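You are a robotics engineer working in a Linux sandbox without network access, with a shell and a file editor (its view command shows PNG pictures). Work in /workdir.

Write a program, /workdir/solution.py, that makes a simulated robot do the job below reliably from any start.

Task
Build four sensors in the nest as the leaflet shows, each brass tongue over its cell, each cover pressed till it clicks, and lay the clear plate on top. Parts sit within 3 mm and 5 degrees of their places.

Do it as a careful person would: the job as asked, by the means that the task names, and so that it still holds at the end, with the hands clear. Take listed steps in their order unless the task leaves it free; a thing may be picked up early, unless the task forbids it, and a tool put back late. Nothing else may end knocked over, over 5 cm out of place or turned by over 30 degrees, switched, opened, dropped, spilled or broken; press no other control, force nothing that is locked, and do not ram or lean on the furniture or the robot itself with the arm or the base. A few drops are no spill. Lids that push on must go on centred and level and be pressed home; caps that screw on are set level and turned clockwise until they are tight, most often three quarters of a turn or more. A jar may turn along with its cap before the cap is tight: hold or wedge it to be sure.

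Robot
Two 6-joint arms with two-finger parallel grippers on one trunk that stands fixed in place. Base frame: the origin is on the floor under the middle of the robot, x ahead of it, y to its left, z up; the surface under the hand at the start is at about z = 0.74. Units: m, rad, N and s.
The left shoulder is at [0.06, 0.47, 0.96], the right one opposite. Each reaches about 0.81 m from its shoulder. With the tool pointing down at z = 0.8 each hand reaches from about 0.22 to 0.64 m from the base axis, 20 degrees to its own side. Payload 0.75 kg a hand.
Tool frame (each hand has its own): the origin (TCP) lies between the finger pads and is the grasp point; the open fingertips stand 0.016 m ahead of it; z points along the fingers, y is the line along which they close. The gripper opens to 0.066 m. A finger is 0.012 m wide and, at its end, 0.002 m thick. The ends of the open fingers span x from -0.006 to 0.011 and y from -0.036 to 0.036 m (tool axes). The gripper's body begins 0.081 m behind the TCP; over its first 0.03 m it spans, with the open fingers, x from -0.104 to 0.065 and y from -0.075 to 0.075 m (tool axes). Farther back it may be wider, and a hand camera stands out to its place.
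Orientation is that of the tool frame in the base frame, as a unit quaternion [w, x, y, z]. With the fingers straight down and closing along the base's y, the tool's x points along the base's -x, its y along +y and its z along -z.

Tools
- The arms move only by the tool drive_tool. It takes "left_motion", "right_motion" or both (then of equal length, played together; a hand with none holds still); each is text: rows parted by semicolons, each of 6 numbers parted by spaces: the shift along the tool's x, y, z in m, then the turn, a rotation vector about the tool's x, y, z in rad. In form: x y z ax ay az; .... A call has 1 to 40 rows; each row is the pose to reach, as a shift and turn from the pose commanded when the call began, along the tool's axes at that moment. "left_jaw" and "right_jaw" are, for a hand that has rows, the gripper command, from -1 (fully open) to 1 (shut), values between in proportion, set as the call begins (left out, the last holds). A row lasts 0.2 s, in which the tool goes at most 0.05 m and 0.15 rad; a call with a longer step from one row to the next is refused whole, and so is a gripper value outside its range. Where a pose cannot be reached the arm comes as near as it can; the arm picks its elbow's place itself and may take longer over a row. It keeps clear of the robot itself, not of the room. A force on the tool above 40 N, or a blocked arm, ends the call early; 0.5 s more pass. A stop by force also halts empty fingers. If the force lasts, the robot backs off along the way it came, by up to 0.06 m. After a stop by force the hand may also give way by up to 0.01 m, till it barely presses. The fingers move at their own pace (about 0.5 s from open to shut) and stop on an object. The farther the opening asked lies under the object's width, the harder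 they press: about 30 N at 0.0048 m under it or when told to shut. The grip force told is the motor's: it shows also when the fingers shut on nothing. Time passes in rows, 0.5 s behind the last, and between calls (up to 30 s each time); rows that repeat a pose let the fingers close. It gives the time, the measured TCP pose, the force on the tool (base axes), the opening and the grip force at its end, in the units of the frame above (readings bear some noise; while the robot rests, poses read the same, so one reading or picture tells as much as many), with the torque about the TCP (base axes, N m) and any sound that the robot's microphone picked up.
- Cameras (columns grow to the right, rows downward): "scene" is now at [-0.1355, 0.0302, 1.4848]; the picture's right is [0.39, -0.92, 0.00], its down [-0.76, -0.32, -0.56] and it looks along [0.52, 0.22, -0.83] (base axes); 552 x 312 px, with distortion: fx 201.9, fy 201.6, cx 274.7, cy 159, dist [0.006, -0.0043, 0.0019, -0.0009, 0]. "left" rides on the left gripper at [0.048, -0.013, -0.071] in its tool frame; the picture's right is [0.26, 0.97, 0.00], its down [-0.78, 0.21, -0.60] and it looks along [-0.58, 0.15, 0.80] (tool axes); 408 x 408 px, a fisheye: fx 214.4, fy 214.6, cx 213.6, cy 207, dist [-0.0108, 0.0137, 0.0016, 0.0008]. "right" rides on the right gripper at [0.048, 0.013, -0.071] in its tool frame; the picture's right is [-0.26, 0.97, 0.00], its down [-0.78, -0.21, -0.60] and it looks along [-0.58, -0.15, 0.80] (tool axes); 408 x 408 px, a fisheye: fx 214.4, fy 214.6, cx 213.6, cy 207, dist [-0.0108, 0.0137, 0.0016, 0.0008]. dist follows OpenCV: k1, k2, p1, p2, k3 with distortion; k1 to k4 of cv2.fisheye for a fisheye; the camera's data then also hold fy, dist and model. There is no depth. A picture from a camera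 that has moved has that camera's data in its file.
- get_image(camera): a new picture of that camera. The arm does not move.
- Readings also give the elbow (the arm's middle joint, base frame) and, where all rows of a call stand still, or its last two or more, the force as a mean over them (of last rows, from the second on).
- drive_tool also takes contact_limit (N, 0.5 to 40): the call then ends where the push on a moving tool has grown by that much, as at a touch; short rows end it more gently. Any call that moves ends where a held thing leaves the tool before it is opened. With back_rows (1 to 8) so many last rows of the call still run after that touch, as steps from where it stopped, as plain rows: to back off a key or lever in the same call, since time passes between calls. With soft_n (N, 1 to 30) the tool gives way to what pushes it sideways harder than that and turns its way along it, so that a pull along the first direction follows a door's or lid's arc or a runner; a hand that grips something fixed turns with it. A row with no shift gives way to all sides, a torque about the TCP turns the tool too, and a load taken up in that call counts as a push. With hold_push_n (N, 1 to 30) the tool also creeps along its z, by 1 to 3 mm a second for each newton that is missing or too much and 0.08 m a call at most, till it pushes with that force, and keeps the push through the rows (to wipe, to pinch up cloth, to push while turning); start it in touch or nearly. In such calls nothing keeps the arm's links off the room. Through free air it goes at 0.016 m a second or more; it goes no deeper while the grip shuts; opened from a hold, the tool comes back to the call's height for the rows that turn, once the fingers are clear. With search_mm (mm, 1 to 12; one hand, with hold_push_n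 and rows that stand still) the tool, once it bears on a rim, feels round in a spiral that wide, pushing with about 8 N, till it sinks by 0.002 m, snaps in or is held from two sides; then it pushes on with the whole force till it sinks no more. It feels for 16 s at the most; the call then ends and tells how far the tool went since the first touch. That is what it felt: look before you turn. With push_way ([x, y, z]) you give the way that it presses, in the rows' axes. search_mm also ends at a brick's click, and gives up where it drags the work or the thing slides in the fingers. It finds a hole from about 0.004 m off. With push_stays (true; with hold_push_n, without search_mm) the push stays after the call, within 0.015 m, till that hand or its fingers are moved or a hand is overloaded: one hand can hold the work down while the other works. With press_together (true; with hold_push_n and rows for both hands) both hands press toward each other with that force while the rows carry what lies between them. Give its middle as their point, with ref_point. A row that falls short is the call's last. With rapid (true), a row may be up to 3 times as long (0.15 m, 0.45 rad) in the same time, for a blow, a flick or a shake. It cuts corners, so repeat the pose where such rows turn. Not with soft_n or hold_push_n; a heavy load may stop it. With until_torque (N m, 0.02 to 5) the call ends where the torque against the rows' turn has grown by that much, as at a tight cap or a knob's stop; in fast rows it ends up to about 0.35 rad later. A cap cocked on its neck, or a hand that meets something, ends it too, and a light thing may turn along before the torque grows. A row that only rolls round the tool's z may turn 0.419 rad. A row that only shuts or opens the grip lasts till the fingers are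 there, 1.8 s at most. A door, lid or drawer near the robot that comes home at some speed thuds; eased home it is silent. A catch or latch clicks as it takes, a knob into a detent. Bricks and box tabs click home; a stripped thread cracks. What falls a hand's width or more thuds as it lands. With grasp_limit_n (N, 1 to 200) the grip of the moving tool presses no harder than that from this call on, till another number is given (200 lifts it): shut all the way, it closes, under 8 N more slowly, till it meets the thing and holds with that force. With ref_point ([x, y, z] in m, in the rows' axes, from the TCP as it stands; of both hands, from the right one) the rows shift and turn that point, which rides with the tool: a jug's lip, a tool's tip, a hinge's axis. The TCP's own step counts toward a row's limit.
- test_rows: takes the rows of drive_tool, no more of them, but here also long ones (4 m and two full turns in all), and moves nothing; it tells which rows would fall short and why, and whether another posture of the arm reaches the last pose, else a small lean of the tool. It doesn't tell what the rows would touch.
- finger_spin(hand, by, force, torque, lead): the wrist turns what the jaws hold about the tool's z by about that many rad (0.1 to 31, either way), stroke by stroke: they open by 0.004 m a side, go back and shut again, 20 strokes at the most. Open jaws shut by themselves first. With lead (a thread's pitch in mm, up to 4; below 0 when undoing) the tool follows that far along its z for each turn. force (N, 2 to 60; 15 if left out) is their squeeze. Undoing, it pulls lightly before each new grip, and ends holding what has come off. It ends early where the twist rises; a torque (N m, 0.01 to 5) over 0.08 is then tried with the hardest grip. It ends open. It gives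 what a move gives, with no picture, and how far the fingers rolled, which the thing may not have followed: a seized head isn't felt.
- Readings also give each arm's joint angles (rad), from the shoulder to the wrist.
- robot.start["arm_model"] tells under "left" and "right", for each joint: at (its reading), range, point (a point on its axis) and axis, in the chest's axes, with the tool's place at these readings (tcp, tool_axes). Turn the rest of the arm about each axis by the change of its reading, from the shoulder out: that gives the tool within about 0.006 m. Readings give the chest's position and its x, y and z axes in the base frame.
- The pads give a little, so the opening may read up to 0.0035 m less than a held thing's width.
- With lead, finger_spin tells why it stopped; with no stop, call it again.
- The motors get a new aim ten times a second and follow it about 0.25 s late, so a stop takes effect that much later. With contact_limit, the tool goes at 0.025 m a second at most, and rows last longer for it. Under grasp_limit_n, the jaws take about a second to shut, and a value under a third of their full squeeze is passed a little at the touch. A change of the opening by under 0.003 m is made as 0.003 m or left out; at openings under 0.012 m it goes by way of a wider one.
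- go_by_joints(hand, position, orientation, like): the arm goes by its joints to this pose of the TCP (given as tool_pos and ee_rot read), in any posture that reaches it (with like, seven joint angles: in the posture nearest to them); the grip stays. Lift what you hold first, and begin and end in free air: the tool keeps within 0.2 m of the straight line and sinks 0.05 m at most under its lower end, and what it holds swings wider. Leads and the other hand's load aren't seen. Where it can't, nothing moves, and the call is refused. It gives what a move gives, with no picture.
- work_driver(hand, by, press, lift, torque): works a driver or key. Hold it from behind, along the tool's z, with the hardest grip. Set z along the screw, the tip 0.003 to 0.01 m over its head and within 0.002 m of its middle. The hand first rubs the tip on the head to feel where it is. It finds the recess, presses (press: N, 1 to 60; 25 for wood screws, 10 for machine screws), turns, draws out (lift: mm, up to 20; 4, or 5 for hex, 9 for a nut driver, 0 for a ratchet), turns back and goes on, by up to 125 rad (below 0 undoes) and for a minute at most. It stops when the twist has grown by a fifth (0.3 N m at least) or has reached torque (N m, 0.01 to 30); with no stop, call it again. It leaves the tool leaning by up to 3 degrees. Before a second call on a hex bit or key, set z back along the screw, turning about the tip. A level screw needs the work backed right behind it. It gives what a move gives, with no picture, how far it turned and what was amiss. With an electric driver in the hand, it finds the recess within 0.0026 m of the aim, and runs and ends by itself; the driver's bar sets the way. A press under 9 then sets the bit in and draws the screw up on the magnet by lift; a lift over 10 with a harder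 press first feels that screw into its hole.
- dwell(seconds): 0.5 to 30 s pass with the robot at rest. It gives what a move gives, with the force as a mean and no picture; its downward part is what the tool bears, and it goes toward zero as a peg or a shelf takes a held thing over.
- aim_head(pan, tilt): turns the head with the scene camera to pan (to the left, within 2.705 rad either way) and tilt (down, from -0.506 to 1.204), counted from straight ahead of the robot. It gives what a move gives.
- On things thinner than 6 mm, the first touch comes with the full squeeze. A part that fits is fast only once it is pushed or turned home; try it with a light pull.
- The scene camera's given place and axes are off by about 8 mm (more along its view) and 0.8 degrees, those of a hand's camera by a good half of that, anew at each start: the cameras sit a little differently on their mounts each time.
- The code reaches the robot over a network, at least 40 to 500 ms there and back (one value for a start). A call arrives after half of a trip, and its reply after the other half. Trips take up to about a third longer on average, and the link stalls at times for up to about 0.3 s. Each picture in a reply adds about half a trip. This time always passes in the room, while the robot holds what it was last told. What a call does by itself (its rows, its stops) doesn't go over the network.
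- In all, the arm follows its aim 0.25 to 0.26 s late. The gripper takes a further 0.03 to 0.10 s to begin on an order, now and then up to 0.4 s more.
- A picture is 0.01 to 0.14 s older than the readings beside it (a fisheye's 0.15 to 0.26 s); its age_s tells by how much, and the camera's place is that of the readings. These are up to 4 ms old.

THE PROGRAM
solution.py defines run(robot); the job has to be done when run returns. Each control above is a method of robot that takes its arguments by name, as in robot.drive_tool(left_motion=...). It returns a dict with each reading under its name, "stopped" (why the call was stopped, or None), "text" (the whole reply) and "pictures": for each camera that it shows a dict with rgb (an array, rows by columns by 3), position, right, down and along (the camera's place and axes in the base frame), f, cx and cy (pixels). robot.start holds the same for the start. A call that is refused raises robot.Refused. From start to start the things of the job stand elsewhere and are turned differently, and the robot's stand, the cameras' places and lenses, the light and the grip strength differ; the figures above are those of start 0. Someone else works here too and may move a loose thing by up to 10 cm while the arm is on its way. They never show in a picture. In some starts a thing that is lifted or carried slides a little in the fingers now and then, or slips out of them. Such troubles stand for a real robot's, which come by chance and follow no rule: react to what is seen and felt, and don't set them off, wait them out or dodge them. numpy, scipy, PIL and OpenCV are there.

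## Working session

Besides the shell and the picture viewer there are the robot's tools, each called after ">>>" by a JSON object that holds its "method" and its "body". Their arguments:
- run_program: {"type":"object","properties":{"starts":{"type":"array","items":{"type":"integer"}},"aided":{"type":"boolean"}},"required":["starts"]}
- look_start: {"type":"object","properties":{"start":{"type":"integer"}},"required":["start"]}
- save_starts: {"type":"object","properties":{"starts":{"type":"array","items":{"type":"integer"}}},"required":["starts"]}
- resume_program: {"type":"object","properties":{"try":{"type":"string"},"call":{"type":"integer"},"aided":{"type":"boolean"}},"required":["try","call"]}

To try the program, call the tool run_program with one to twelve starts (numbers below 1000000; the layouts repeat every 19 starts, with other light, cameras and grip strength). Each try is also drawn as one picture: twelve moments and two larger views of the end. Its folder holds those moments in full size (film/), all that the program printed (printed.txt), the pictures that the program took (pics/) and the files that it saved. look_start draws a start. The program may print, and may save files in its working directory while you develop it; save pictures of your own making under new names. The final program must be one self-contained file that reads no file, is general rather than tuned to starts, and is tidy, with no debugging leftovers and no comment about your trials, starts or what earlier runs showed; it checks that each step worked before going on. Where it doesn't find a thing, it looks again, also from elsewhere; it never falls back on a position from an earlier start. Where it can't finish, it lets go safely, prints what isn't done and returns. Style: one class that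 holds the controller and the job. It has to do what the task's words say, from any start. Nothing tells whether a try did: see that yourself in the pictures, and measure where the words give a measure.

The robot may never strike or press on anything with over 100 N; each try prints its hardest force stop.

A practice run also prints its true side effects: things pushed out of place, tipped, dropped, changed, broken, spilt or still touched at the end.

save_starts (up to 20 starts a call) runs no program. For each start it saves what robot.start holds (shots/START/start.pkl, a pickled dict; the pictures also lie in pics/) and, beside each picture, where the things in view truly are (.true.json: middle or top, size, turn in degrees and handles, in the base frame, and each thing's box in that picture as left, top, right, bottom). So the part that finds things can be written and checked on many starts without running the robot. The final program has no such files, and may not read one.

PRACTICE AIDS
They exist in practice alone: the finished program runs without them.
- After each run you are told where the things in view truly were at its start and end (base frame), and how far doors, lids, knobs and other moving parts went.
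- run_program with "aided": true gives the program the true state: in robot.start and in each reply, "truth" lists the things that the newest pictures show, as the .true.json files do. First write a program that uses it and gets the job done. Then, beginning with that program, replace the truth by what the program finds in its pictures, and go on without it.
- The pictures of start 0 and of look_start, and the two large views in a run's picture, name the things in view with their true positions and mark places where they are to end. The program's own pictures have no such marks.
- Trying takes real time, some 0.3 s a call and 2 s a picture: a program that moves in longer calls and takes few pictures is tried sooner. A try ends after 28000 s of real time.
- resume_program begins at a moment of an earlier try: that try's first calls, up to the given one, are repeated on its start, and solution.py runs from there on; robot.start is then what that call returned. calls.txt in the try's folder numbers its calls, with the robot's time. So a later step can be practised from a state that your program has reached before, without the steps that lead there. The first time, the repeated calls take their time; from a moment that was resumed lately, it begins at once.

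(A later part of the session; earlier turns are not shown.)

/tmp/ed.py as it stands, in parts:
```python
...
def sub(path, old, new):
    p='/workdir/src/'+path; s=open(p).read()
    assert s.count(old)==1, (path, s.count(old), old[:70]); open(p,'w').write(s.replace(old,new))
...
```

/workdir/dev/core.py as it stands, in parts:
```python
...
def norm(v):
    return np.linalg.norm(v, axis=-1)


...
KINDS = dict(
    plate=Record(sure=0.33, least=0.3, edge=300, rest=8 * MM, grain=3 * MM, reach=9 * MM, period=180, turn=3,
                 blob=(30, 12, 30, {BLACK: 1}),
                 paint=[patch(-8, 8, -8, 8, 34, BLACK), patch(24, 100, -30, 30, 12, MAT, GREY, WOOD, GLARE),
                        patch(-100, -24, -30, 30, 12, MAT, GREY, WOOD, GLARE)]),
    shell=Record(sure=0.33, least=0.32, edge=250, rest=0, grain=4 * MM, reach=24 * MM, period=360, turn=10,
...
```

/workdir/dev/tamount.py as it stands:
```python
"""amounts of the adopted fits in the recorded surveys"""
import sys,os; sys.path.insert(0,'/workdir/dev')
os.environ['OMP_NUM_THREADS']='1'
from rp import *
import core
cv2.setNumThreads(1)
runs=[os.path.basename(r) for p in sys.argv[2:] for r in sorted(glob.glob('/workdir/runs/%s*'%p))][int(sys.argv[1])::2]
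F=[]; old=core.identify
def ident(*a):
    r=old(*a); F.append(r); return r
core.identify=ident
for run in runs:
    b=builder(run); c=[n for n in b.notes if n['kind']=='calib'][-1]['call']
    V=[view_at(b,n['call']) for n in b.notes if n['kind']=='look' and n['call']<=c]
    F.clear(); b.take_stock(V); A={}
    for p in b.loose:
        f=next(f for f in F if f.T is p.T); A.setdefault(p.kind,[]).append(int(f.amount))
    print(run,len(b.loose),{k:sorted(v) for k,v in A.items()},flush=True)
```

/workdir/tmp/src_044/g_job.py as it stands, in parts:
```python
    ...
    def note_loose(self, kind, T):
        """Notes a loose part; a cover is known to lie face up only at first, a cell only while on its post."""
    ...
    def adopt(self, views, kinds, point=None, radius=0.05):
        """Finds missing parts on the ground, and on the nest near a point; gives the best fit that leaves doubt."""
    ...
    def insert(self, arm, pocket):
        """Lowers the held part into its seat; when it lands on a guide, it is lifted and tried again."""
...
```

```bash
cd /workdir && cat src/g_job.py | sed -n 1,420p
```

```text
    # ------------------------------------------------------------ knowing where things are

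    def assembly(self):
        """The nest with all that sits in it, in its own axes."""
        pieces = [SHAPES["nest"]]
        for sensor in self.sensors:
            for kind in sensor:
                if kind in ("shell", "cover") or kind != "plate" and "cover" not in sensor:
                    T = sensor["shell"] if kind == "shell" else sensor["shell"] @ sensor[kind]
                    pieces.append(moved(SHAPES[kind], T))
        return joined(pieces)

    def seat(self, kind, pocket):
        """The pose that a part has when it is home."""
        if kind == "plate":
            return self.nest.T @ SEATS[kind].T
        return self.nest.T @ (POCKETS[pocket] if kind == "shell" else self.sensors[pocket]["shell"] @ SEATS[kind].T)

    def obstacles(self, but=None):
        return joined([moved(self.assembly(), self.nest.T)]
                      + [moved(SHAPES[part.kind], part.T) for part in self.loose if part is not but])

    def open_ground(self):
        """The map's cells on the mat and round it, ever farther with each survey, that no known thing covers."""
        near = (map_distance(self.mat) < 0.07 + 0.03 * self.surveys) & (abs(MAP[..., 0] - self.far_edge + 0.19) < 0.195)
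        return near & (map_distance(map_outline(self.obstacles().solids)) > 4 * MM)

    def loose_of(self, kind):
        return [part for part in self.loose if upright(part.kind) == upright(kind)]

    def count(self, kind):
        """How many parts of a kind have no known place."""
        seated = sum(upright(kind) in sensor for sensor in self.sensors)
        return COUNTS[upright(kind)] - seated - len(self.loose_of(kind))

    def ground(self, points):
        """The height of the table, the mat or a cell's post under these points."""
        cells = map_cell(points)
        return self.mat_height - MAT_THICKNESS * ~self.mat[cells] + KINDS["cell"].rest * self.posts[cells]

    def vacate(self, part):
        """Notes that the mat under a part will be bare, but for the posts, once the part is gone."""
        self.taken &= map_distance(map_outline(moved_solids(SHAPES[part.kind].solids, part.T))) > 12 * MM
        self.taken |= self.posts

    def note_loose(self, kind, T):
        """Notes a loose part; a cover is known to lie face up only at first, a cell only while on its post."""
        untouched, high = not self.attempts, T[2, 3] > self.mat_height + 4 * MM
        on_post = kind == "cell" and high and (untouched or self.posts[map_cell(T[:3, 3])])
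        if slope_of(T) < LEANING and map_distance(~self.mat)[map_cell(T[:3, 3])] > 0.01:
            T = raised(T, max(self.mat_height - 1 * MM - T[2, 3], 0))
        self.loose.append(Record(kind=kind, T=T, moves=0, misfit=False, studied=-2, overturned=kind != upright(kind),
                                 face_up=dict(cell=on_post, cover=untouched).get(kind, True)))
        if on_post and untouched:
            self.posts |= norm(MAP - T[:2, 3]) < POST_RADIUS

    def on_nest(self, part):
        """Whether a loose part lies on the nest or leans against it."""
        ends = apply(inverse(self.nest.T) @ part.T, ENDS[upright(part.kind)])
        return (np.abs(ends[:, :2]) < NEST_HALF).all(1).any()

    def forget(self, part):
        self.loose = [other for other in self.loose if other is not part]

    def fits_on_ground(self, views, kind):
        """Fits of a part of this kind wherever the colours of the open ground hint at one."""
        traits, fits = KINDS[kind], []
        from_edge = map_distance(self.mat) + map_distance(~self.mat)
        for place in blobs(views, kind, self.mat_height, self.open_ground()):
            fits.append(identify(views, kind, place, self.mat_height, LEVEL))
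            may_lean = self.attempts or fits[-1].score < traits.sure or from_edge[map_cell(place)] < traits.blob[2] * MM
            if may_lean and len(fits) < 20:
                fits.append(identify(views, kind, place, self.mat_height, TILTS))
                fits[-1].score -= 0.03
        return fits

    def fits_on_nest(self, views, kind, point, radius):
        """Fits of a part of this kind that may have fallen on or against the nest near a point."""
        traits, ground = KINDS[kind], self.nest.T[2, 3] + 8 * MM - KINDS[kind].rest
        near = map_distance(map_outline(moved(self.assembly(), self.nest.T).solids)) < 0.02
        places = ring(point[:2] + grid(*[(radius, 1.8 * traits.reach)] * 2), ground + traits.blob[0] * MM)
        places = sorted(places[near[map_cell(places)]], key=lambda place: norm(place - point))
        return [identify(views, kind, place, ground, tilts)
                for tilts, most in ((LEVEL, None), (TILTS, 12)) for place in places[:most]]

    def is_new(self, kind, T):
        """Whether a part at this pose is none of the known ones and has room beside the nest and all in it."""
        seated = [self.seat(upright(kind), k) for k, sensor in enumerate(self.sensors) if upright(kind) in sensor]
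        seated += [self.seat("shell", pocket) for pocket in range(len(POCKETS)) if kind == "cover"]
        assembly = moved(self.assembly(), self.nest.T)
        rivals = self.loose_of(kind) if kind == upright(kind) else self.loose
        return (all(norm(T[:3, 3] - seat[:3, 3]) > 5 * MM for seat in seated)
                and not (self.posts[map_cell(T[:3, 3])] and T[2, 3] < self.mat_height + 4 * MM and kind == "cell")
                and all(norm(T[:3, 3] - part.T[:3, 3]) > 0.018 for part in rivals)
                and any(distance_between(SHAPES[kind], pose(nudge) @ T, assembly) > -1 * MM for nudge in NUDGES))

    def adopt(self, views, kinds, point=None, radius=0.05):
        """Finds missing parts on the ground, and on the nest near a point; gives the best fit that leaves doubt."""
        fits, doubtful = [], None
        for kind in kinds:
            if self.count(kind) and (kind == upright(kind) or self.attempts):
                fits += self.fits_on_ground(views, kind)
                fits += [] if point is None else self.fits_on_nest(views, kind, point, radius)
        for found in fits:
            found.score *= min(found.amount / KINDS[found.kind].edge, 1)
        for found in sorted(fits, key=lambda result: -result.score):
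            kind = found.kind
            if self.count(kind) and found.score > 0.5 * KINDS[kind].least and self.is_new(kind, found.T):
                if found.score < KINDS[kind].least:
                    doubtful = doubtful or found
                else:
                    self.note_loose(kind, found.T)
        return doubtful

    def take_stock(self, views):
        """Maps the mat, finds the parts on it and notes the places that need a closer look."""
        shares = colour_map(views, self.mat_height)
        if self.mat is None:
            self.mat = mat_outline(shares)
            self.far_edge = MAP[self.mat][:, 0].max() + 0.015
        self.taken = opened(shares[..., MAT] < 0.5, 2) > 0
        for kind in KINDS:
            if doubtful := self.adopt(views, [kind]):
                self.missing.append((kind, doubtful.T[:3, 3]))

    def tries_at(self, point):
        return [attempt for attempt in self.attempts if norm((attempt.place - point)[:2]) < 0.012]

    def seek(self, kind, point):
        """Studies from all round a part that may lie near a point."""
        if self.count(kind):
            point, known = np.r_[point[:2], self.mat_height], len(self.loose)
            self.adopt(list(self.look_at(self.nearest_arm(point), point, ALL_ROUND)), both_ways_up(kind), point)
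            for part in self.loose[known:]:
                if norm(part.T[:3, 3] - point) < 0.06:
                    part.studied = len(self.attempts)

    def seek_missing(self):
        while self.missing:
            kind, point = self.missing.pop()
            if len(self.tries_at(point)) % 5 == 4 and self.surveys < MOST_SURVEYS - 2:
                self.attempts.append(Record(arm=None, place=point))
                self.seek_everywhere()
            self.seek(kind, point)

    def seek_everywhere(self):
        """Surveys the whole bench anew, and then the nest."""
        if self.surveys >= MOST_SURVEYS:
            raise CannotFinish("a part can't be found or can't be brought to its place")
        views = [view for arm in self.arms for view in self.survey(arm)]
        self.surveys += 1
        self.missing += [(part.kind, part.T[:3, 3]) for part in self.loose if self.on_nest(part) and not part.misfit]
        self.loose = [part for part in self.loose if part.misfit]
        self.take_stock(views)
        if lacking := [kind for kind in COUNTS if self.count(kind)]:
            middle = self.nest.T[:3, 3]
            views += self.look_at(self.nearest_arm(middle), middle, ALL_ROUND)
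            for kind in lacking:
                self.adopt(views, both_ways_up(kind), middle, 0.14)

    def seek_nest(self):
        """Finds the nest again after it was moved."""
        shape, point = self.assembly(), self.nest.T[:3, 3]
        turns = [levelled(self.nest.T) @ about(2, yaw * DEG) for yaw in range(-40, 41, 4)]
        shifts, cov = grid((0.12, 6 * MM), (0.12, 6 * MM), (0, 1)), spread(0.01, 3 * MM, 0.01, 0.05)
        for view in self.look_at(self.nearest_arm(point), point, ALL_ROUND):
            others = self.held_solids(view)
            found = best_of(fit([view], shape, T, cov, (10, 8, 6, 4, 3, 2, 2), others=others)
                            for T in search(view, shape, turns, shifts, 3.0, 8, others))
            if found.score > NEST_SURE:
                self.nest.T, self.nest_lost = found.T, False
                return
        raise CannotFinish("the nest was not found again")

    def relocate(self, views, part, radius):
        """Fits a loose part near where it was last seen, as it lay and level; only a studied part may fit poorly."""
        shape, others = SHAPES[part.kind], self.obstacles(but=part).solids
        shifts = grid((radius, 2 * MM), (radius, 2 * MM), (2 * MM, 2 * MM))
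        turns = [about(2, turn) for turn in ((0,) if part.kind == "cell" else (-0.06, 0, 0.06))]
        slope, studied = slope_of(part.T), part.studied >= len(self.attempts) - 1
        guesses, fits = [(part.T, 0.04 if studied else 0.12, 0)], []
        if slope <= LEANING:
            for z in [part.T[2, 3]] + [self.mat_height, self.mat_height - MAT_THICKNESS] * bool(slope > 0.09):
                guesses.append((flat(*part.T[:2, 3], z, yaw_of(part.T)), 0.008, 0.12 if part.kind == "cell" else 0.04))
        for guess, tilt, bonus in guesses:
            cov = spread(radius, 3 * MM, tilt, 0.1)
            for T in search(views[-1], shape, [guess @ turn for turn in turns], shifts, others=others):
                fits.append(fit(views, shape, T, cov, (5, 4, 3, 2, 2), guess, others, 0.5 * MM))
                fits[-1].merit = judged(fits[-1], views, part.kind, 0.6).score + bonus
        found = max(fits, key=lambda result: result.merit)
        if found.score < KINDS[part.kind].sure * (0.6 if studied else 1.05):
            self.lose(part, part.T[:3, 3], f"the {part.kind} is not where it was")
        part.T = found.T

    def lose(self, part, point, why):
        """Gives up a part's place and has it sought near a point."""
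        self.forget(part)
        self.missing.append((part.kind, point))
        raise Mishap(why)

    def track_nest(self, view, radius):
        """Measures the nest's pose anew, as this arm in this posture finds it."""
        shape, others = self.assembly(), self.held_solids(view)
        cov = spread(radius, radius / 2, radius * 2, radius * 3)
        starts = search(view, shape, [self.nest.T], grid(*[(radius, radius / 4)] * 2, (0, 1)), 2.0, 2, others)
        found = best_of(fit([view], shape, T, cov, (7, 5, 3, 2, 2), self.nest.T, others) for T in starts)
        if found.score < NEST_SURE * 0.8:
            self.nest_lost = True
            raise Mishap("the nest is not where it was")
        self.nest.T = found.T

    def track_shell(self, view, pocket, doubt):
        """Measures how a shell sits within the play of its pocket; tells whether it was seen there."""
        sensor, around = self.sensors[pocket], self.obstacles().solids
        T = self.nest.T @ sensor["shell"]
        others = around + self.held_solids(view)
        found = fit([view], SHAPES["shell"], T, spread(doubt, 0.2 * MM, 0.002, doubt * 20), (3, 2, 2), others=others)
        if found.score > 0.25:
            within = inverse(self.nest.T) @ found.T
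            sensor["shell"] = flat(*within[:2, 3], 0, yaw_of(within))
        return found.score > 0.25

    @staticmethod
    def held_solids(view):
        held = view.arm.held
        if held is None or held.kind == "plate":
            return []
        return moved_solids(SHAPES[held.kind].solids, view.T @ inverse(view.arm.mount) @ held.grip)

    def holds(self, arm):
        """Whether the fingers stand as far apart as the held part should keep them."""
        return abs(self.gap(arm) - arm.held.width + 1.5 * MM) < (0.42 * arm.held.width if arm.held.rough else 3.5 * MM)

    def track_held(self, view):
        """Measures how the part sits in the fingers; it may have slid since the last look."""
        arm, part = view.arm, view.arm.held
        tool, shape = view.T @ inverse(arm.mount), SHAPES[part.kind]
        swivel = 0.1 if part.rough else 0.02 if part.kind == "plate" else 0.008
        roll, pitch, swing = dict(module=(0.08, 0.05, 0.3), cell=(0.03, 0.015, 0)).get(part.kind, (0.02, 0.05, 0.3))
        cov = slide_spread(part.grip, (1.5 * MM, 0.3 * MM, 1.5 * MM, max(roll, swivel), pitch, swivel))
        between = Record(**{**vars(view), "free": view.between, "blurred": {}})
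        fingers = moved_solids(finger_shape(round(view.gap + 1.3 * MM, 3)).solids, tool)
        found = fit([between], shape, tool @ part.grip, cov, (5, 4, 3, 2, 2), others=fingers)
        pitched = [tool @ pose(TIP) @ about(1, angle) @ pose(-TIP) @ part.grip for angle in grid((swing, 0.06))[:, 0]]
        slides = grid((9 * MM, 1.5 * MM), (0, 1), (6 * MM, 2 * MM)) @ tool[:3, :3].T
        slid = best_of(fit([between], shape, T, cov, (4, 3, 2, 2), others=fingers)
                       for T in search(between, shape, pitched, slides, 1.0, others=fingers))
        found = slid if slid.score > found.score + 0.05 else found
        if found.score < 0.18 or not self.holds(arm):
            raise Mishap(f"the {part.kind} does not sit well in the fingers")
        part.grip = inverse(tool) @ found.T

    # ------------------------------------------------------------ planning

    def has_room(self, T, gap, obstacles, graze=0.0, dip=3 * MM):
        """Whether the open gripper keeps clear of the bench, the leaflet and the obstacles."""
        points, body = apply(T, finger_shape(round(gap, 3)).at), apply(T, GRIPPER_BODY.at)
        if (points[:, 2] - self.ground(points)).min() < -dip or (body[:, 2] - self.ground(body)).min() < 10 * MM:
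            return False
        farthest = (body[:, 0] - 0.4 * (body[:, 2] - self.mat_height)).max()
        return farthest < self.far_edge + 2 * graze and keeps_clear(T, gap, obstacles, graze)

    def options(self, kind, T, rough):
        """All grips of a part at this pose that an arm can reach, the easiest first."""
        grips = [grip for grip in GRIPS[kind] if rough or not grip.rough]
        tools = T @ np.array([grip.T for grip in grips])
        found = [Record(arm=arm, grip=grip, T=tool, cost=cost) for arm in self.arms
                 for grip, tool, cost in zip(grips, tools, strain(arm, tools)) if cost < np.inf]
        return sorted(found, key=lambda option: option.cost + option.grip.cost)

    def roomy(self, options, kind, T, but, opening):
        """Those of these grips that leave the gripper room; by a leaning module, it keeps strictly off the ground."""
        obstacles, graze = joined([self.obstacles(but), moved(SHAPES[kind], T)]), 2.2 * MM * (opening == OPEN_TIGHT)
        dip = -0.3 * MM if upright(kind) == "module" and slope_of(T) > LEANING and not graze else 3 * MM
        return (way for way in options if self.has_room(way.T, way.grip.width + opening, obstacles, graze, dip))

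    def wariness(self, part, arm, T, width):
        """The cost of a way of taking a part that was tried there before, or that is low beside a leaning module."""
        cost = sum(0.3 + 0.9 * (attempt.arm is arm and norm(change(attempt.T, T)[3:]) < 0.15)
                   for attempt in self.tries_at(part.T[:3, 3]))
        if upright(part.kind) == "module" and slope_of(part.T) > LEANING:
            fingers = apply(T, finger_shape(round(width + OPEN_NARROW, 3)).at)
            ground = self.ground(fingers + ring(circle(4.5 * MM, sides=8), 0)[:, None])
            cost += (max((ground - fingers[:, 2]).max() + 1.5 * MM, 0) / (2 * MM)) ** 2
        return cost

    def plan_direct(self, part, pocket, endings, opening):
        """The easiest way to take a part with a grip that also serves for one of these endings."""
        plans = []
        for end in endings:
            sources = np.array(look_alikes(part.kind, part.T))
            for source, cost in zip(sources, strain(end.arm, sources @ end.grip.T) + end.cost + end.grip.cost):
                if cost < np.inf:
                    T = source @ end.grip.T
                    plans.append(Record(part=part, pocket=pocket, arm=end.arm, grip=end.grip, source=source, T=T,
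                                        end=end.T, relay=None, opening=opening,
                                        cost=cost + self.wariness(part, end.arm, T, end.grip.width)))
        return list(islice(self.roomy(sorted(plans, key=lambda plan: plan.cost), part.kind, part.T, part, opening), 1))

    def elbow_room(self, but=None):
        """Each map cell's distance from the nearest thing on the mat or behind it."""
        things = self.taken & (map_distance(~self.mat) > 6 * MM) | map_outline(self.obstacles(but).solids)
        return map_distance(things | (MAP[..., 0] > self.far_edge))

    def free_places(self, kind):
        """The poses in which a part could be laid on the mat, and how far each keeps from other things and the edge."""
        room, inside, outline = self.elbow_room(), map_distance(~self.mat), SHAPES[kind].at
        spots = MAP[::5, ::5][np.minimum(room, inside)[::5, ::5] > 0.016]
        poses = np.array([flat(x, y, self.mat_height, yaw * DEG) for x, y in spots for yaw in range(0, 360, 20)])
        poses, outline = poses.reshape(-1, 4, 4), outline[::max(1, len(outline) // 80)]
        margin = np.min([field[map_cell(points @ poses[:, :3, :3].transpose(0, 2, 1) + poses[:, None, :3, 3])].min(1)
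                         for field, points in ((room, outline), (inside, outline.clip(-FOOTING, FOOTING)))], 0)
        return poses[margin > 7 * MM], margin[margin > 7 * MM]

    def plan_relay(self, part, pocket, endings, opening):
        """A way to lay a part down on the mat where a grip that serves for one of these endings can take it."""
        starts = list(self.roomy(self.options(part.kind, part.T, True), part.kind, part.T, part, opening))
        poses, margin = self.free_places(part.kind)
        if not (starts and len(poses)):
            return []
        for start in starts:
            start.cost += start.grip.cost + self.wariness(part, start.arm, start.T, start.grip.width)
        starts = assorted(sorted(starts, key=lambda start: start.cost), 24)
        lay = np.array([strain(start.arm, poses @ start.grip.held) + start.cost for start in starts])
        turns = look_alikes(part.kind, np.eye(4))[::3 if part.kind == "cell" else 1]
        takes = [(end, turn) for end in assorted(endings, 48 // len(turns)) for turn in turns]
        take = np.array([strain(end.arm, poses @ turn @ end.grip.T) + end.cost + end.grip.cost for end, turn in takes])
        total = lay.min(0) + take.min(0) + 0.02 / margin
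        for k in assorted([k for k in np.argsort(total) if total[k] < np.inf], 150):
            start, (end, turn), T = starts[lay[:, k].argmin()], takes[take[:, k].argmin()], poses[k]
            both = [Record(T=T @ start.grip.held, grip=start.grip), Record(T=T @ turn @ end.grip.T, grip=end.grip)]
            if len(list(self.roomy(both, part.kind, T, part, OPEN_WIDE + 6 * MM))) == 2:
                return [Record(part=part, pocket=pocket, arm=start.arm, grip=start.grip, source=part.T, T=start.T,
                               relay=T, opening=opening, cost=total[k] + RELAY_COST + 2 * part.moves)]
        return []

    def seatings(self, kind, pocket):
        """The grips and tool poses with which a part can be set in its seat."""
        T = raised(self.seat(kind, pocket), min(SEATS[kind].entry * 0.6, 3 * MM))
        on_seat = next((part for part in self.loose_of(kind) if norm(part.T[:3, 3] - T[:3, 3]) < 0.04), None)
        return list(self.roomy(self.options(kind, T, False), kind, T, on_seat, OPEN_NARROW))

    def topplings(self, part):
        """The steep grips and the tool poses from which a part, once let go, topples onto its other face."""
        places, margin = (values[::5] for values in self.free_places(part.kind))
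        obstacles, endings = self.obstacles(but=part), []
        steep = [grip for grip in GRIPS[part.kind] if abs(grip.T[2, 0]) > 0.45 and not grip.rough
                 and apply(grip.T, GRIPPER_BODY.at)[:, 2].min() > 0.016]
        for arm, grip in product(self.arms, steep):
            ways = []
            for swing, drop in product((110 * DEG, 130 * DEG), (5 * MM, 13 * MM, 21 * MM)):
                tools = raised(places, drop) @ toppled(part.kind, grip, swing)
                costs = strain(arm, tools) + (0.03 / margin) ** 2 + 100 * drop + 4 * (130 * DEG - swing)
                ways += [Record(arm=arm, grip=grip, T=tools[k], cost=costs[k]) for k in np.argsort(costs)[:12]]
            ways = sorted((way for way in ways if way.cost < 13), key=lambda way: way.cost)
            endings += islice((way for way in ways if self.has_room(way.T, grip.width + 0.016, obstacles)), 1)
        return sorted(endings, key=lambda end: end.cost + end.grip.cost)

    def plan(self, kind, pockets):
        """The easiest move that brings a loose part of this kind to one of these pockets, or toward it."""
        parts = [part for part in self.loose_of(kind) if self.on_nest(part)] or self.loose_of(kind)
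        seatings = {pocket: self.seatings(kind, pocket) for pocket in pockets}
        tasks = [(part, pocket, seatings[pocket]) for pocket in pockets for part in parts if not part.overturned]
        tasks += [(part, None, self.topplings(part)) for part in parts if part.overturned]
        tasks = [(part, pocket, endings) for part, pocket, endings in tasks if endings]
        for opening in (OPEN_WIDE, OPEN_NARROW, OPEN_TIGHT):
            plans = [plan for task in tasks for plan in self.plan_direct(*task, opening)]
            for task in tasks:
                if all(plan.cost > RELAY_COST + 3 and plan.relay is None for plan in plans):
                    plans += self.plan_relay(*task, opening)
            if plans:
                return min(plans, key=lambda plan: plan.cost)
        return None

    def shoving_pose(self, part, push):
        """An arm and a pose from which its shut fingers can make this push, or None."""
        others, everything = self.obstacles(but=part), self.obstacles()
        for distance in np.arange(8, 21, 4) * MM:
            start = push.point + distance * push.out
            start[2] = max(self.ground(start), self.ground(start + push.way)) + 3 * MM
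            way = push.way - (distance - 8 * MM) * push.out
            ways = sorted(((strain(arm, np.array([T, pose(way) @ T])).max() + cost, arm, T) for arm in self.arms
                           for T, cost in pressing_poses(arm, start)), key=lambda option: option[0])
            for cost, arm, T in ways[:12]:
                if (cost < 4 and start[0] < self.far_edge + 5 * MM
                        and self.has_room(pose(-3 * MM * push.out) @ T, 0.0, everything)
                        and self.has_room(pose(way) @ T, 0.0, others)):
                    return Record(part=part, arm=arm, T=T, way=way, after=push.after)
        return None

    def plan_shove(self, part):
        """The push that best brings a part which no grip can take to where one can, or None."""
        self.vacate(part)
        room, rated = self.elbow_room(but=part), []
        for push in shoves(part.kind, part.T):
            outline = apply(push.after, SHAPES[part.kind].at)
            if room[map_cell(outline)].min() > 4 * MM:
                options = self.options(part.kind, push.after, True)[:40]
                grips = self.roomy(options, part.kind, push.after, part, OPEN_WIDE)
                before, after = (min(norm(T[:3, 3] - arm.shoulder) for arm in self.arms) for T in (part.T, push.after))
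                gain = len(list(islice(grips, 8))) + 50 * (before - after)
                if gain > 0.5:
                    rated.append((8 * self.ground(outline).std() / MAT_THICKNESS - gain, push))
        rated.sort(key=lambda pair: pair[0])
        return next(filter(None, (self.shoving_pose(part, push) for _, push in rated)), None)

    # ------------------------------------------------------------ handling parts

    def close_on(self, arm, T, width, leeway=MOST_LAG):
        """Comes down on a grip and shuts the fingers; given full leeway, they close in if one meets the ground."""
        if norm(change(tool_pose(arm, arm.goal), T)[3:]) > 0.05:
            self.glide(arm, backed_off(T, 14 * MM))
        self.home_in(arm, backed_off(T, 8 * MM), PADS, (1.0,))
        down = self.home_in(arm, T, PADS, (0.7, 0.5, 0.5, 0.5))
        if down and self.tool(arm)[2, 3] > T[2, 3] + 2.2 * MM:
            down = self.home_in(arm, T, PADS, (0.5, 0.5))
        if not down:
            if leeway >= MOST_LAG:
                self.set_gap(arm, width + 2 * MM)
            self.glide(arm, backed_off(T, -1 * MM))
```

```bash
cd /workdir && cat src/g_job.py | sed -n 420,790p
```

```text
            self.glide(arm, backed_off(T, -1 * MM))
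            if norm(self.tool(arm)[:3, 3] - T[:3, 3]) > leeway:
                self.glide(arm, backed_off(T, 0.02))
                raise Mishap("the fingers were held up")
        self.set_gap(arm, 0.0)

    def pull_nest(self):
        """Draws the nest a little nearer, by one pin, if a pocket is hard to reach; tells whether it did."""
        now = hardship(self.arms, [self.nest.T], 2 * MM)[0]
        if now < HANDY or self.pulls >= MOST_PULLS:
            return False
        if self.nest_home is None or norm(self.nest.T[:3, 3] - self.nest_home[:3, 3]) > 0.06:
            self.nest_home = self.nest.T
        shifts = grid((0.04, 4 * MM), (0.06, 6 * MM), (0, 1)) - (0.04, 0, 0)
        goals = [pose(shift) @ self.nest_home for shift in shifts]
        costs = hardship(self.arms, goals, 8 * MM) + 5 * norm(shifts) + 20 * (norm(shifts) > LEEWAY)
        goal = goals[costs.argmin()]
        if costs.min() > now:
            return False
        self.pulls += 1
        pins = np.array([[-PIN_X, 0, 0], [PIN_X, 0, 0]])
        ways = (apply(goal, pins) - apply(self.nest.T, pins)) * (1, 1, 0)
        pin, way = max(zip(pins, ways), key=lambda pair: norm(pair[1]))
        options = [option for option in self.options("pin", self.nest.T @ pose(pin), False)
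                   if strain(option.arm, pose(way) @ option.T) < 2 and self.has_room(option.T, 0.03, self.obstacles())]
        if not options:
            return False
        arm, grip = options[0].arm, options[0].grip
        self.travel(arm, self.aloft(arm, options[0].T), 0.03)
        self.track_nest(self.look(arm), 8 * MM)
        T, self.nest_lost = self.nest.T @ pose(pin) @ grip.T, True
        self.glide(arm, backed_off(T, 14 * MM))
        self.close_on(arm, T, grip.width)
        lead = np.zeros(3)
        for _ in range(6):
            self.glide(arm, drawn_in(arm, pose(way + lead) @ T), 3 * MM)
            short = (T[:3, 3] + way - self.tool(arm)[:3, 3]) * (1, 1, 0)
            if norm(short) < 4 * MM or norm(lead) > 0.04:
                break
            lead += 0.8 * short
        self.glide(arm, self.tool(arm))
        self.set_gap(arm, 0.03)
        self.lift(arm, 0.035, 8 * MM)
        self.seek_nest()
        return True

    def shove(self, kind):
        """Pushes a part of this kind that lies where no grip can take it; tells whether it did."""
        stuck = [part for part in self.loose_of(kind)
                 if not any(self.roomy(self.options(part.kind, part.T, True), part.kind, part.T, part, OPEN_NARROW))]
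        plan = next(filter(None, map(self.plan_shove, stuck)), None) if self.shoves < MOST_SHOVES else None
        if plan is None:
            return False
        arm, part, before = plan.arm, plan.part, plan.part.T
        self.shoves += 1
        self.travel(arm, self.aloft(arm, plan.T), WIDEST)
        self.relocate([self.look(arm)], part, 16 * MM)
        T = drawn_in(arm, pose(part.T[:3, 3] - before[:3, 3]) @ plan.T)
        self.set_gap(arm, 0.0)
        self.glide(arm, raised(T, 18 * MM))
        self.home_in(arm, T, TIP[None], (1.0, 0.7, 0.5))
        self.glide(arm, drawn_in(arm, pose(plan.way) @ tool_pose(arm, arm.goal)), 3 * MM)
        self.glide(arm, drawn_in(arm, pose(UP * 0.025 - 0.2 * plan.way) @ tool_pose(arm, arm.goal)))
        self.forget(part)
        self.seek(kind, plan.after[:3, 3])
        return True

    def pick(self, plan):
        """Takes a loose part as planned."""
        arm, part, grip = plan.arm, plan.part, plan.grip
        if len(self.attempts) >= MOST_ATTEMPTS:
            raise CannotFinish(f"no grip brings the {part.kind} to its place")
        part.T = plan.source
        self.attempts.append(Record(arm=arm, T=plan.T, place=part.T[:3, 3]))
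        self.travel(arm, drawn_in(arm, backed_off(plan.T, 0.02) @ pose((0, 0, -0.035))), grip.width + plan.opening)
        views = [self.look(arm)]
        self.relocate(views, part, 16 * MM)
        surprise = norm(change(plan.source, part.T) * (1, 1, 1, 0.05, 0.05, 0.05))
        if strain(arm, part.T @ grip.T) == np.inf or surprise > 8 * MM:
            raise Mishap(f"the {part.kind} needs another grip")
        self.glide(arm, backed_off(part.T @ grip.T, 14 * MM))
        views.append(self.look(arm))
        self.relocate(views, part, 4 * MM)
        skittish = part.kind == "module" and not self.on_nest(part)
        leeway = min((1.5 + len(self.tries_at(part.T[:3, 3]))) * MM, MOST_LAG) if skittish else MOST_LAG
        self.disturbed |= {k for k in range(len(POCKETS)) if norm((self.seat("shell", k) - part.T)[:3, 3]) < 0.05}
        self.close_on(arm, part.T @ grip.T, grip.width, leeway)
        slip = change(grip.T, inverse(part.T) @ self.tool(arm)) * (1, 0, 1, 0, 1, 0)
        held = grip.held if self.gap(arm) < 0.83 * grip.width else grip.T
        part.grip, part.rough, part.width, arm.held = inverse(changed(held, slip)), grip.rough, grip.width, part
        self.forget(part)
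        if not self.holds(arm):
            self.release(arm)
            self.lose(part, part.T[:3, 3], f"the grip on the {part.kind} missed")
        self.vacate(part)
        part.moves, part.misfit, part.studied, self.snapped = part.moves + 1, False, -2, False
        self.lift(arm, 0.02, 6 * MM)
        if not self.holds(arm):
            raise Mishap(f"the {part.kind} slipped")

    def release(self, arm):
        """Opens the fingers as far as there is room and draws them clear."""
        part, arm.held = arm.held, None
        part.T = self.tool(arm) @ part.grip
        roomy = self.has_room(raised(self.tool(arm), 2.5 * MM), part.width + OPEN_WIDE + 3 * MM, self.obstacles())
        self.loose.append(part)
        self.set_gap(arm, part.width + (OPEN_WIDE if roomy else OPEN_NARROW))
        self.lift(arm, 16 * MM)
        self.glide(arm, drawn_in(arm, raised(self.tool(arm), 8 * MM) @ pose((0, 0, -0.015))), gap=WIDEST)

    def lay_down(self, arm, T):
        """Lays the held part on the mat."""
        part = arm.held
        self.travel(arm, drawn_in(arm, raised(T @ inverse(part.grip), 0.02)))
        with suppress(Mishap):
            self.track_held(self.look(arm))
        self.glide(arm, drawn_in(arm, raised(T @ inverse(part.grip), -2.5 * MM)), step=4 * MM)
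        self.release(arm)
        part.T = flat(*part.T[:2, 3], self.mat_height, yaw_of(part.T))

    def put_aside(self, arm):
        """Lays the held part on the nearest free place on the mat, or else back where it was."""
        part = arm.held
        poses, margin = self.free_places(part.kind)
        tools, obstacles = poses @ inverse(part.grip), self.obstacles()
        cost = strain(arm, tools) + 0.02 / margin + 5 * norm(tools[:, :3, 3] - self.nest.T[:3, 3])
        places = (poses[k] for k in np.argsort(cost)[:100] if cost[k] < np.inf
                  and self.has_room(raised(tools[k], 3 * MM), part.width + 2 * OPEN_WIDE, obstacles))
        self.lay_down(arm, next(places, part.T))

    def topple(self, arm, T):
        """Swings the held part past upright, lets it go and looks how it has come to lie."""
        part = arm.held
        self.travel(arm, T)
        self.release(arm)
        self.forget(part)
        self.seek(part.kind, part.T[:3, 3])

    def sight_seat(self, arm, pocket, radius):
        """Measures the held part and its seat in one picture; gives the seat's pose."""
        view, part = self.look(arm), arm.held
        self.track_held(view)
        if part.kind == "cover" and not part.face_up:
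            part.face_up = shows_top(view, "cover", self.tool(arm) @ part.grip)
            if not part.face_up:
                part.overturned = True
                raise Mishap("the cover is upside down")
        self.track_nest(view, radius)
        disturbed, self.disturbed = pocket in self.disturbed, self.disturbed - {pocket}
        if part.kind not in ("shell", "plate") and not self.track_shell(view, pocket, 0.3 * MM) and disturbed:
            self.reopen(pocket)
            raise Mishap("a shell may have been dislodged")
        seat = self.seat(part.kind, pocket)
        if not reachable(arm, raised(seat @ inverse(part.grip), SEATS[part.kind].entry)):
            raise Mishap(f"the {part.kind}'s seat is out of this grip's reach")
        return seat

    def insert(self, arm, pocket):
        """Lowers the held part into its seat; when it lands on a guide, it is lifted and tried again."""
        part, fits = arm.held, SEATS[arm.held.kind]
        self.travel(arm, self.aloft(arm, self.seat(part.kind, pocket) @ inverse(part.grip)))
        seat = self.sight_seat(arm, pocket, 8 * MM)
        self.glide(arm, drawn_in(arm, raised(seat @ inverse(part.grip), fits.entry + 10 * MM)))
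        seat = self.sight_seat(arm, pocket, 3 * MM)
        for attempt in range(MOST_LANDINGS):
            goal, ends = seat @ inverse(part.grip), apply(part.grip, ENDS[part.kind])
            if attempt or norm(change(tool_pose(arm, arm.goal), goal)[3:5]) > 0.025:
                self.glide(arm, drawn_in(arm, raised(goal, fits.entry + 9 * MM)))
            perch = self.perch(arm, goal)
            if self.home_in(arm, raised(goal, max(fits.entry + 2.5 * MM, perch + 1.5 * MM)), ends):
                self.land(arm, raised(goal, max(perch - 2 * MM, 0)), ends)
                seat = self.sight_seat(arm, pocket, 2 * MM)
                miss = misplacement(part.kind, seat, self.tool(arm) @ part.grip)
                if self.may_let_go(part.kind, miss, perch, attempt):
                    if part.kind == "plate":
                        self.lift(arm, -miss[:, 2].min() - 0.5 * MM, 2 * MM)
                    return
            elif attempt >= 2:
                break
            self.lift(arm, 11 * MM)
        self.missing += [(kind, seat[:3, 3]) for kind in COUNTS if self.count(kind) > (kind == part.kind)]
        if part.kind != "plate":
            self.reopen(pocket)
        raise Mishap(f"the {part.kind} does not go in")

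    def reopen(self, pocket):
        """Counts all that sits in a pocket as loose again, so that it is checked anew and put right if need be."""
        for kind in self.sensors[pocket]:
            self.note_loose(kind, self.seat(kind, pocket))
            self.loose[-1].face_up = True
        self.sensors[pocket] = {}

    def perch(self, arm, T):
        """How far above a tool pose the fingers may come to rest on the nest or on what sits in it."""
        fingers, around = finger_shape(round(arm.held.width, 3)), moved(self.assembly(), self.nest.T)
        heights = np.arange(0, 6 * MM, 0.5 * MM)
        return next((h for h in heights if distance_between(fingers, raised(T, h), around) > 0.6 * MM), heights[-1])

    def may_let_go(self, kind, miss, perch, attempt):
        """Whether a part that misses its seat by so much is between its guides or will drop between them."""
        fits, high = SEATS[kind], miss[:, 2].mean()
        if kind == "plate":
            return miss[:, 2].max() < fits.entry - 4 * MM
        highest = max(1.3 * fits.entry, perch + 1.5 * MM) + 0.15 * MM * attempt
        widest = fits.play * (0.7 + 0.03 * attempt + 0.6 * max(1 - high / (0.55 * fits.entry), 0))
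        return high < highest and np.abs(miss[:, :2]).max() < widest

    def measure_laid(self, views, part, pocket):
        """Fits a part that lies in or near its seat; gives how high and how far aside it lies, against the limits."""
        kind, fits, before = part.kind, SEATS[part.kind], self.nest.T
        self.track_nest(views[-1], 4 * MM)
        for view in views[:-1]:
            view.T = self.nest.T @ inverse(before) @ view.T
        seat, shape, others = self.seat(kind, pocket), SHAPES[kind], self.obstacles(but=part).solids
        cov, shifts = spread(3 * MM, 3 * MM, 0.1, 0.1), grid(*[(9 * MM, 1.5 * MM)] * 2, (3 * MM, 3 * MM))
        starts = search(views[-1], shape, [seat @ tilt for tilt in SLIGHT_TILTS], shifts, 1.0, others=others)
        found = fit(views, shape, seat, cov, others=others, slack=0.2 * MM)
        other = best_of(fit(views, shape, T, cov, others=others, slack=0.2 * MM) for T in starts)
        found = other if other.score > found.score + 0.03 else found
        part.T, miss = found.T, misplacement(kind, seat, found.T)
        found.excess = max(miss[:, 2].max() / min(0.6 * fits.entry, 3.5 * MM),
                           np.abs(miss[:, :2]).max() / (fits.play + 1.1 * MM))
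        found.seen = found.score > KINDS[kind].sure * 0.55
        return found

    def confirm(self, arm, part, pocket, views):
        """Checks that a part sits in its seat, from more sides if one picture leaves doubt."""
        more = self.look_at(arm, self.seat(part.kind, pocket)[:3, 3], CLOSE_VIEWS)
        while True:
            found = self.measure_laid(views, part, pocket) if views else Record(seen=False)
            part.face_up = part.face_up or found.seen and any(shows_top(view, part.kind, found.T) for view in views)
            enough = len(views) >= (2 if part.kind in ("cell", "module") else 1)
            beyond_doubt = enough and found.seen and part.face_up and found.excess < 0.85
            if beyond_doubt or (view := next(more, None)) is None:
                break
            views.append(view)
        if not found.seen:
            self.lose(part, self.seat(part.kind, pocket)[:3, 3], f"the {part.kind} is not in its seat")
        if found.excess > 1 or not part.face_up or part.kind == "cover" and not self.press_cover(pocket, part):
            part.misfit, part.overturned, part.studied = True, not part.face_up, len(self.attempts)
            raise Mishap(f"the {part.kind} does not sit right")
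        self.forget(part)
        if part.kind == "shell":
            within = inverse(self.nest.T) @ part.T
            self.sensors[pocket]["shell"] = flat(*within[:2, 3], 0, yaw_of(within))
            self.track_shell(views[-1], pocket, 1 * MM)
        else:
            self.sensors[pocket][part.kind] = COVER_HOME if part.kind == "cover" else SEATS[part.kind].T

    def press_cover(self, pocket, part):
        """Presses the middle of a cover with the shut fingers, ever harder, until it clicks."""
        for _ in range(2):
            if self.snapped:
                break
            top, obstacles = apply(self.seat("cover", pocket), UP * 12 * MM), self.obstacles(but=part)
            ways = sorted(((strain(arm, T) + cost + 0.5 * arm.parked, arm, T) for arm in self.arms
                           for T, cost in pressing_poses(arm, top)), key=lambda way: way[0])
            clear = (way for way in ways if way[0] < np.inf and self.has_room(way[2], 0.0, obstacles))
            _, arm, T = next(clear, ways[0])
            self.travel(arm, drawn_in(arm, raised(T, 0.025)), 0.0)
            before = self.nest.T
            self.track_nest(self.look(arm), 4 * MM)
            T = self.nest.T @ inverse(before) @ T
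            self.glide(arm, raised(T, 10 * MM))
            self.home_in(arm, raised(T, 4 * MM), PADS, (1.0, 0.6))
            self.lift(arm, -5 * MM)
            rest, give = joints_for(arm, arm.command), -jacobian(arm, self.joints(arm), TIP)[2] / STIFFNESS
            for force in PRESSES:
                if not self.snapped:
                    self.send(arm, [within_reach(rest + give * force)] * 3)
            self.send(arm, [rest] * 2)
            self.lift(arm, 0.03, 8 * MM)
        return self.snapped

    # ------------------------------------------------------------ the job

    def steps_left(self):
        """The leaflet's steps that are still to do, each as a kind of part and the pockets that lack it."""
        steps = [(kind, [pocket for pocket in pockets if kind not in self.sensors[pocket]]) for kind, pockets in STEPS]
        return [(kind, lacking) for kind, lacking in steps if lacking]

    def install(self, kind, pockets):
        """Brings one part of this kind home in one of these pockets, or a stage nearer."""
        for part, pocket in product(self.loose, pockets):
            place = self.seat(kind, pocket)[:3, 3]
            if part.kind == kind and not part.misfit and norm(part.T[:3, 3] - place) < 6 * MM:
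                self.confirm(self.nearest_arm(place), part, pocket, [])
                return
        if kind != "plate" and self.pull_nest():
            return
        plan = self.plan(kind, pockets)
        stuck = plan is None or plan.opening == OPEN_TIGHT and len(self.tries_at(plan.part.T[:3, 3])) > 1
        if stuck and self.shove(kind):
            return
        if plan is None:
            self.seek_everywhere()
        elif (slope_of(plan.part.T) > LEANING or plan.part.kind != kind) and plan.part.studied < len(self.attempts):
            self.forget(plan.part)
            self.seek(kind, plan.part.T[:3, 3])
        elif plan.relay is not None:
            self.pick(plan)
            self.lay_down(plan.arm, plan.relay)
        elif plan.part.overturned:
            self.pick(plan)
            self.topple(plan.arm, plan.end)
        else:
            self.pick(plan)
            self.insert(plan.arm, plan.pocket)
            self.release(plan.arm)
            self.confirm(plan.arm, plan.part, plan.pocket, [self.look(plan.arm)])

    def free_hands(self):
        """Brings both arms under control again and empties them."""
        for arm in self.arms:
            if arm.adrift:
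                self.regain(arm)
            if arm.held is not None and self.gap(arm) < 0.5 * arm.held.width:
                self.missing.append((arm.held.kind, self.tool(arm)[:3, 3]))
                arm.held = None
        if self.nest_lost:
            self.seek_nest()
        for arm in self.arms:
            if arm.held is not None:
                self.put_aside(arm)

    def work(self):
        """Goes through the leaflet's steps; after a setback it tidies up and takes up the step again."""
        for _ in range(MOST_SETBACKS):
            try:
                while steps := self.steps_left():
                    self.free_hands()
                    if self.mat is None:
                        self.take_stock(self.get_bearings())
                    self.seek_missing()
                    self.install(*steps[0])
                return
            except (Mishap, ValueError, self.robot.Refused) as mishap:
                print(f"Setback: {mishap}.")
        raise CannotFinish("too much went wrong")

    def withdraw(self):
        """Lays down what is held and takes both hands clear of the work."""
        self.nest_lost = False
        for _ in range(3):
            with suppress(Mishap, self.robot.Refused):
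                self.free_hands()
                for arm in self.arms:
                    if not arm.parked:
                        self.park(arm)
                return

    def run(self):
        """Does the job; whatever stops it, the hands end empty and clear and what is left is told."""
        try:
            self.work()
        except Exception as reason:
            print(f"Stopping: {reason}.")
        self.withdraw()
        left = [kind if kind == "plate" else f"{kind} in pocket {pocket + 1}"
                for kind, pockets in self.steps_left() for pocket in pockets]
        print("Not done: " + ", ".join(left) + "." if left else "Four sensors are built and the plate lies on top.")


def run(robot):
    SensorBuilder(robot).run()
```

```bash
cd /workdir && grep -n "adopt(" src/*.py dev/hooks.py dev/tsurvey.py dev/tamount.py dev/x_*.py | head -30; cat dev/hooks.py | head -150; cat dev/tsurvey.py
```

```text
src/g_job.py:97:    def adopt(self, views, kinds, point=None, radius=0.05):
src/g_job.py:123:            if doubtful := self.adopt(views, [kind]):
src/g_job.py:133:            self.adopt(list(self.look_at(self.nearest_arm(point), point, ALL_ROUND)), both_ways_up(kind), point)
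src/g_job.py:159:                self.adopt(views, both_ways_up(kind), middle, 0.14)
    def log(s, *a):
        line = '%4d ' % (len(s.robot.tape) - 1) + ' '.join(x if isinstance(x, str) else np.array2string(np.array(x), precision=1, floatmode='fixed') for x in a)
        open('log.txt', 'a').write(line + '\n')
    def relocate(s, views, part, radius):
        T0 = part.T; _note(s, 'before', what=part.kind, view=views[-1].call, T=T0); _fits.clear(); super().relocate(views, part, radius); r = next(f for f in _fits if f.T is part.T)
        s.log('relocate', part.kind, '%.2f' % r.score, change(T0, part.T) * 1e3); _note(s, 'fit', what=part.kind, view=views[-1].call, T=part.T, how='relocate', score=r.score); return r
    def track_nest(s, view, radius):
        T0 = s.nest.T; _fits.clear(); super().track_nest(view, radius); r = best_of(_fits)
        s.log('nest %.2f %d' % (r.score, r.amount), change(T0, s.nest.T) * 1e3); _note(s, 'fit', what='nest', view=view.call, T=s.nest.T, how='nest', sensors=[dict(x) for x in s.sensors], score=r.score); return r
    def track_shell(s, view, pocket, doubt):
        _fits.clear(); ok = super().track_shell(view, pocket, doubt); r = best_of(_fits)
        s.log('shell', str(pocket), '%.2f %d' % (r.score, r.amount), change(POCKETS[pocket], s.sensors[pocket]['shell'])[[0, 1, 5]] * 1e3); _note(s, 'fit', what='shell', view=view.call, T=r.T, how='shell', score=r.score); return ok
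    def track_held(s, view):
        p = view.arm.held; T0 = p.grip; _fits.clear(); super().track_held(view); r = best_of(_fits)
        s.log('held', p.kind, '%.2f %d' % (r.score, r.amount), change(T0, p.grip) * 1e3, 'gap %.1f' % (view.gap * 1e3), 'tip', apply(inverse(p.grip), TIP) * 1e3); _note(s, 'fit', what=p.kind, view=view.call, T=r.T, how='held', grip=p.grip, score=r.score); return r
    def home_in(s, arm, T, points, *a, **kw):
        n = len(s.robot.tape); r = super().home_in(arm, T, points, *a, **kw)
        s.log('home' if r else 'HELDUP', 'n=%d' % (len(s.robot.tape) - n), ((apply(s.tool(arm), points) - apply(T, points)) * 1e3)[:2].ravel()); return r
    def install(s, kind, pockets):
        s.robot.states[len(s.robot.tape) - 1] = _pk.dumps({k: v for k, v in vars(s).items() if k not in ('robot', 'reading')})
        try: return super().install(kind, pockets)
        except Mishap as e: s.log('MISHAP', str(e), 'gaps', [s.gap(a) * 1e3 for a in s.arms]); raise
    def may_let_go(s, kind, miss, perch, attempt):
        r = super().may_let_go(kind, miss, perch, attempt); s.log('DOWN?', kind, str(r), 'xy', np.abs(miss[:, :2]).max(0) * 1e3, 'z', miss[:, 2] * 1e3, s.true(kind), 'perch %.1f' % (perch * 1e3)); return r
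    def true(s, kind, T=None):
        arm = [a for a in s.arms if not a.parked][0]
        p = (s.tool(arm) @ arm.held.grip if T is None else T)[:3, 3]
        L = [r['truth'] for _, _, r in s.robot.tape[-6:] if r.get('truth')]
        L = [t for t in (L[-1] if L else []) if kind in t['name']]
        if not L: return ''
        t = min(L, key=lambda t: norm(np.array(t['centre'])[:2] - p[:2]))
        if norm(np.array(t['centre'])[:2] - p[:2]) > .04: return ''
        return 'TRUE z %.1f..%.1f tilt %d' % (*(np.array(t['foot_top_z']) * 1e3 - 765 - SEATS[kind].T[2, 3] * 1e3), t['tilt'])
    def measure_laid(s, views, part, pocket):
        r = super().measure_laid(views, part, pocket)
        s.log('LAID', part.kind, str(pocket), 'views %d score %.2f excess %.2f' % (len(views), r.score, r.excess), change(s.seat(part.kind, pocket), r.T) * 1e3, s.true(part.kind, r.T)); _note(s, 'fit', what=part.kind, view=views[-1].call, T=r.T, how='laid', score=r.score); return r
    def press_cover(s, *a):
        r = super().press_cover(*a); s.log('PRESS', str(r)); return r
    def note_loose(s, kind, T):
        s.log('FOUND', kind, T[:3, 3] * 1e3, 'yaw %d slope %d' % (yaw_of(T) / DEG, slope_of(T) / DEG)); return super().note_loose(kind, T)
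    def seek(s, kind, point):
        s.log('SEEK', kind, point * 1e3); return super().seek(kind, point)
    def seek_everywhere(s):
        s.log('RESURVEY'); return super().seek_everywhere()
    def plan(s, kind, pockets):
        p = super().plan(kind, pockets)
        if p: s.log('PLAN', p.part.kind.replace(' ', '_'), str(p.pocket), p.arm.name, 'relay' if p.relay is not None else '', 'rough' * p.grip.rough, 'narrow' * (p.opening < .007) + '-tight' * (p.opening < .004), 'lean %d' % (np.arctan2(-p.grip.T[2, 0], -p.grip.T[2, 2]) / DEG), 'cost %.1f' % p.cost, p.part.T[:3, 3] * 1e3, 'slope %d' % (slope_of(p.part.T) / DEG))
        return p
    def seek_nest(s):
        T0 = s.nest.T; super().seek_nest(); s.log('NESTAT', s.nest.T[:3, 3] * 1e3, yaw_of(s.nest.T) / DEG, 'moved', (s.nest.T[:3, 3] - T0[:3, 3]) * 1e3)
    def anchor(s, arm, T):
        s.log('ANCHOR', arm.name); return super().anchor(arm, T)
    def topple(s, arm, T):
        kind = upright(arm.held.kind); s.log('TURNOVER', kind, T[:3, 3] * 1e3, 'tool z', T[:3, 2] * 100); r = super().topple(arm, T)
        L = [r['truth'] for _, _, r in s.robot.tape[-6:] if r.get('truth')]
        s.log('TURNED', str([(np.round(np.array(t['centre']) * 1e3).tolist(), t['tilt']) for t in (L[-1] if L else []) if kind in t['name']])); return r
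"""take_stock on the recorded surveys; compares with the truth"""
import sys,os; sys.path.insert(0,'/workdir/dev')
os.environ['OMP_NUM_THREADS']='1'
from rp import *
cv2.setNumThreads(1)
MID={'shell':(0,.0205,.012),'module':(-.0075,0,.004),'cell':(0,0,.0025),'cover':(0,0,.006),'plate':(0,0,.017)}
runs=[os.path.basename(r) for p in sys.argv[2:] for r in sorted(glob.glob('/workdir/runs/%s*'%p))][int(sys.argv[1])::2]
for run in runs:
    b=builder(run); c=[n for n in b.notes if n['kind']=='calib'][-1]['call']
    V=[view_at(b,n['call']) for n in b.notes if n['kind']=='look' and n['call']<=c]
    b.take_stock(V)
    tr={}
    for k in range(c+1):
        for t in b.tape[k][2].get('truth') or []: tr[(t['name'],)+tuple(np.round(t['centre'],2))]=t
    out=[]
    for p in b.loose:
        m=apply(p.T,MID[p.kind]); L=[t for t in tr.values() if NAMES.get(t['name'])==p.kind]
        t=min(L,key=lambda t:norm((m-t['centre'])[:2]),default=None)
        if t is None or norm((m-t['centre'])[:2])>.02: out.append('%s? slope %d'%(p.kind,slope_of(p.T)/DEG)); continue
        d=slope_of(p.T)/DEG-t['tilt']
        if abs(d)>6: out.append('%s slope %d true %d'%(p.kind,slope_of(p.T)/DEG,t['tilt']))
    print(run,len(b.loose),[k for k,_ in b.missing],out,flush=True)
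```

```bash
cd /workdir && python3 - <<'E'
import sys; sys.path.insert(0,'dev')
from ed import *
sub('g_job.py','''        """Finds missing parts on the ground, and on the nest near a point; gives the best fit that leaves doubt."""
        fits, doubtful = [], None
''','''        """Finds missing parts on the ground, and on the nest near a point; gives the places that leave doubt."""
        fits, doubtful = [], []
''')
sub('g_job.py','''                if found.score < KINDS[kind].least:
                    doubtful = doubtful or found
                else:
                    self.note_loose(kind, found.T)
        return doubtful
''','''                if found.score >= KINDS[kind].least:
                    self.note_loose(kind, found.T)
                elif all(norm(found.T[:3, 3] - place) > 0.03 for place in doubtful):
                    doubtful.append(found.T[:3, 3])
        return doubtful
''')
sub('g_job.py','''            if doubtful := self.adopt(views, [kind]):
                self.missing.append((kind, doubtful.T[:3, 3]))
''','''            self.missing += [(kind, place) for place in reversed(self.adopt(views, [kind])[:3])]
''')
E
python3 dev/build.py dev/hooks.py && python3 dev/lint.py; (python3 dev/tsurvey.py 0 044 > tmp/s0.txt & python3 dev/tsurvey.py 1 044 > tmp/s1.txt; wait); cat tmp/s0.txt tmp/s1.txt
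```

```text
2200 lines
unused globals ['run']
unknown self. set() unused methods set() unused attrs set()
long lines []
044_start134 16 ['module', 'module', 'module'] ['cover? slope 1']
044_start136 17 [] ['cover? slope 1', 'cover? slope 0']
044_start141 17 [] []
044_start145 17 [] ['cover? slope 0', 'cover? slope 1']
044_start149 17 [] []
044_start135 17 [] ['cover? slope 0', 'cover? slope 0']
044_start140 17 [] ['cover? slope 0', 'cover? slope 0']
044_start142 17 [] ['cover? slope 0', 'cover? slope 1']
044_start146 17 [] ['plate slope 7 true 0', 'cover? slope 0', 'cover? slope 1']
044_start155 17 [] ['cover? slope 0', 'cover? slope 0']
```

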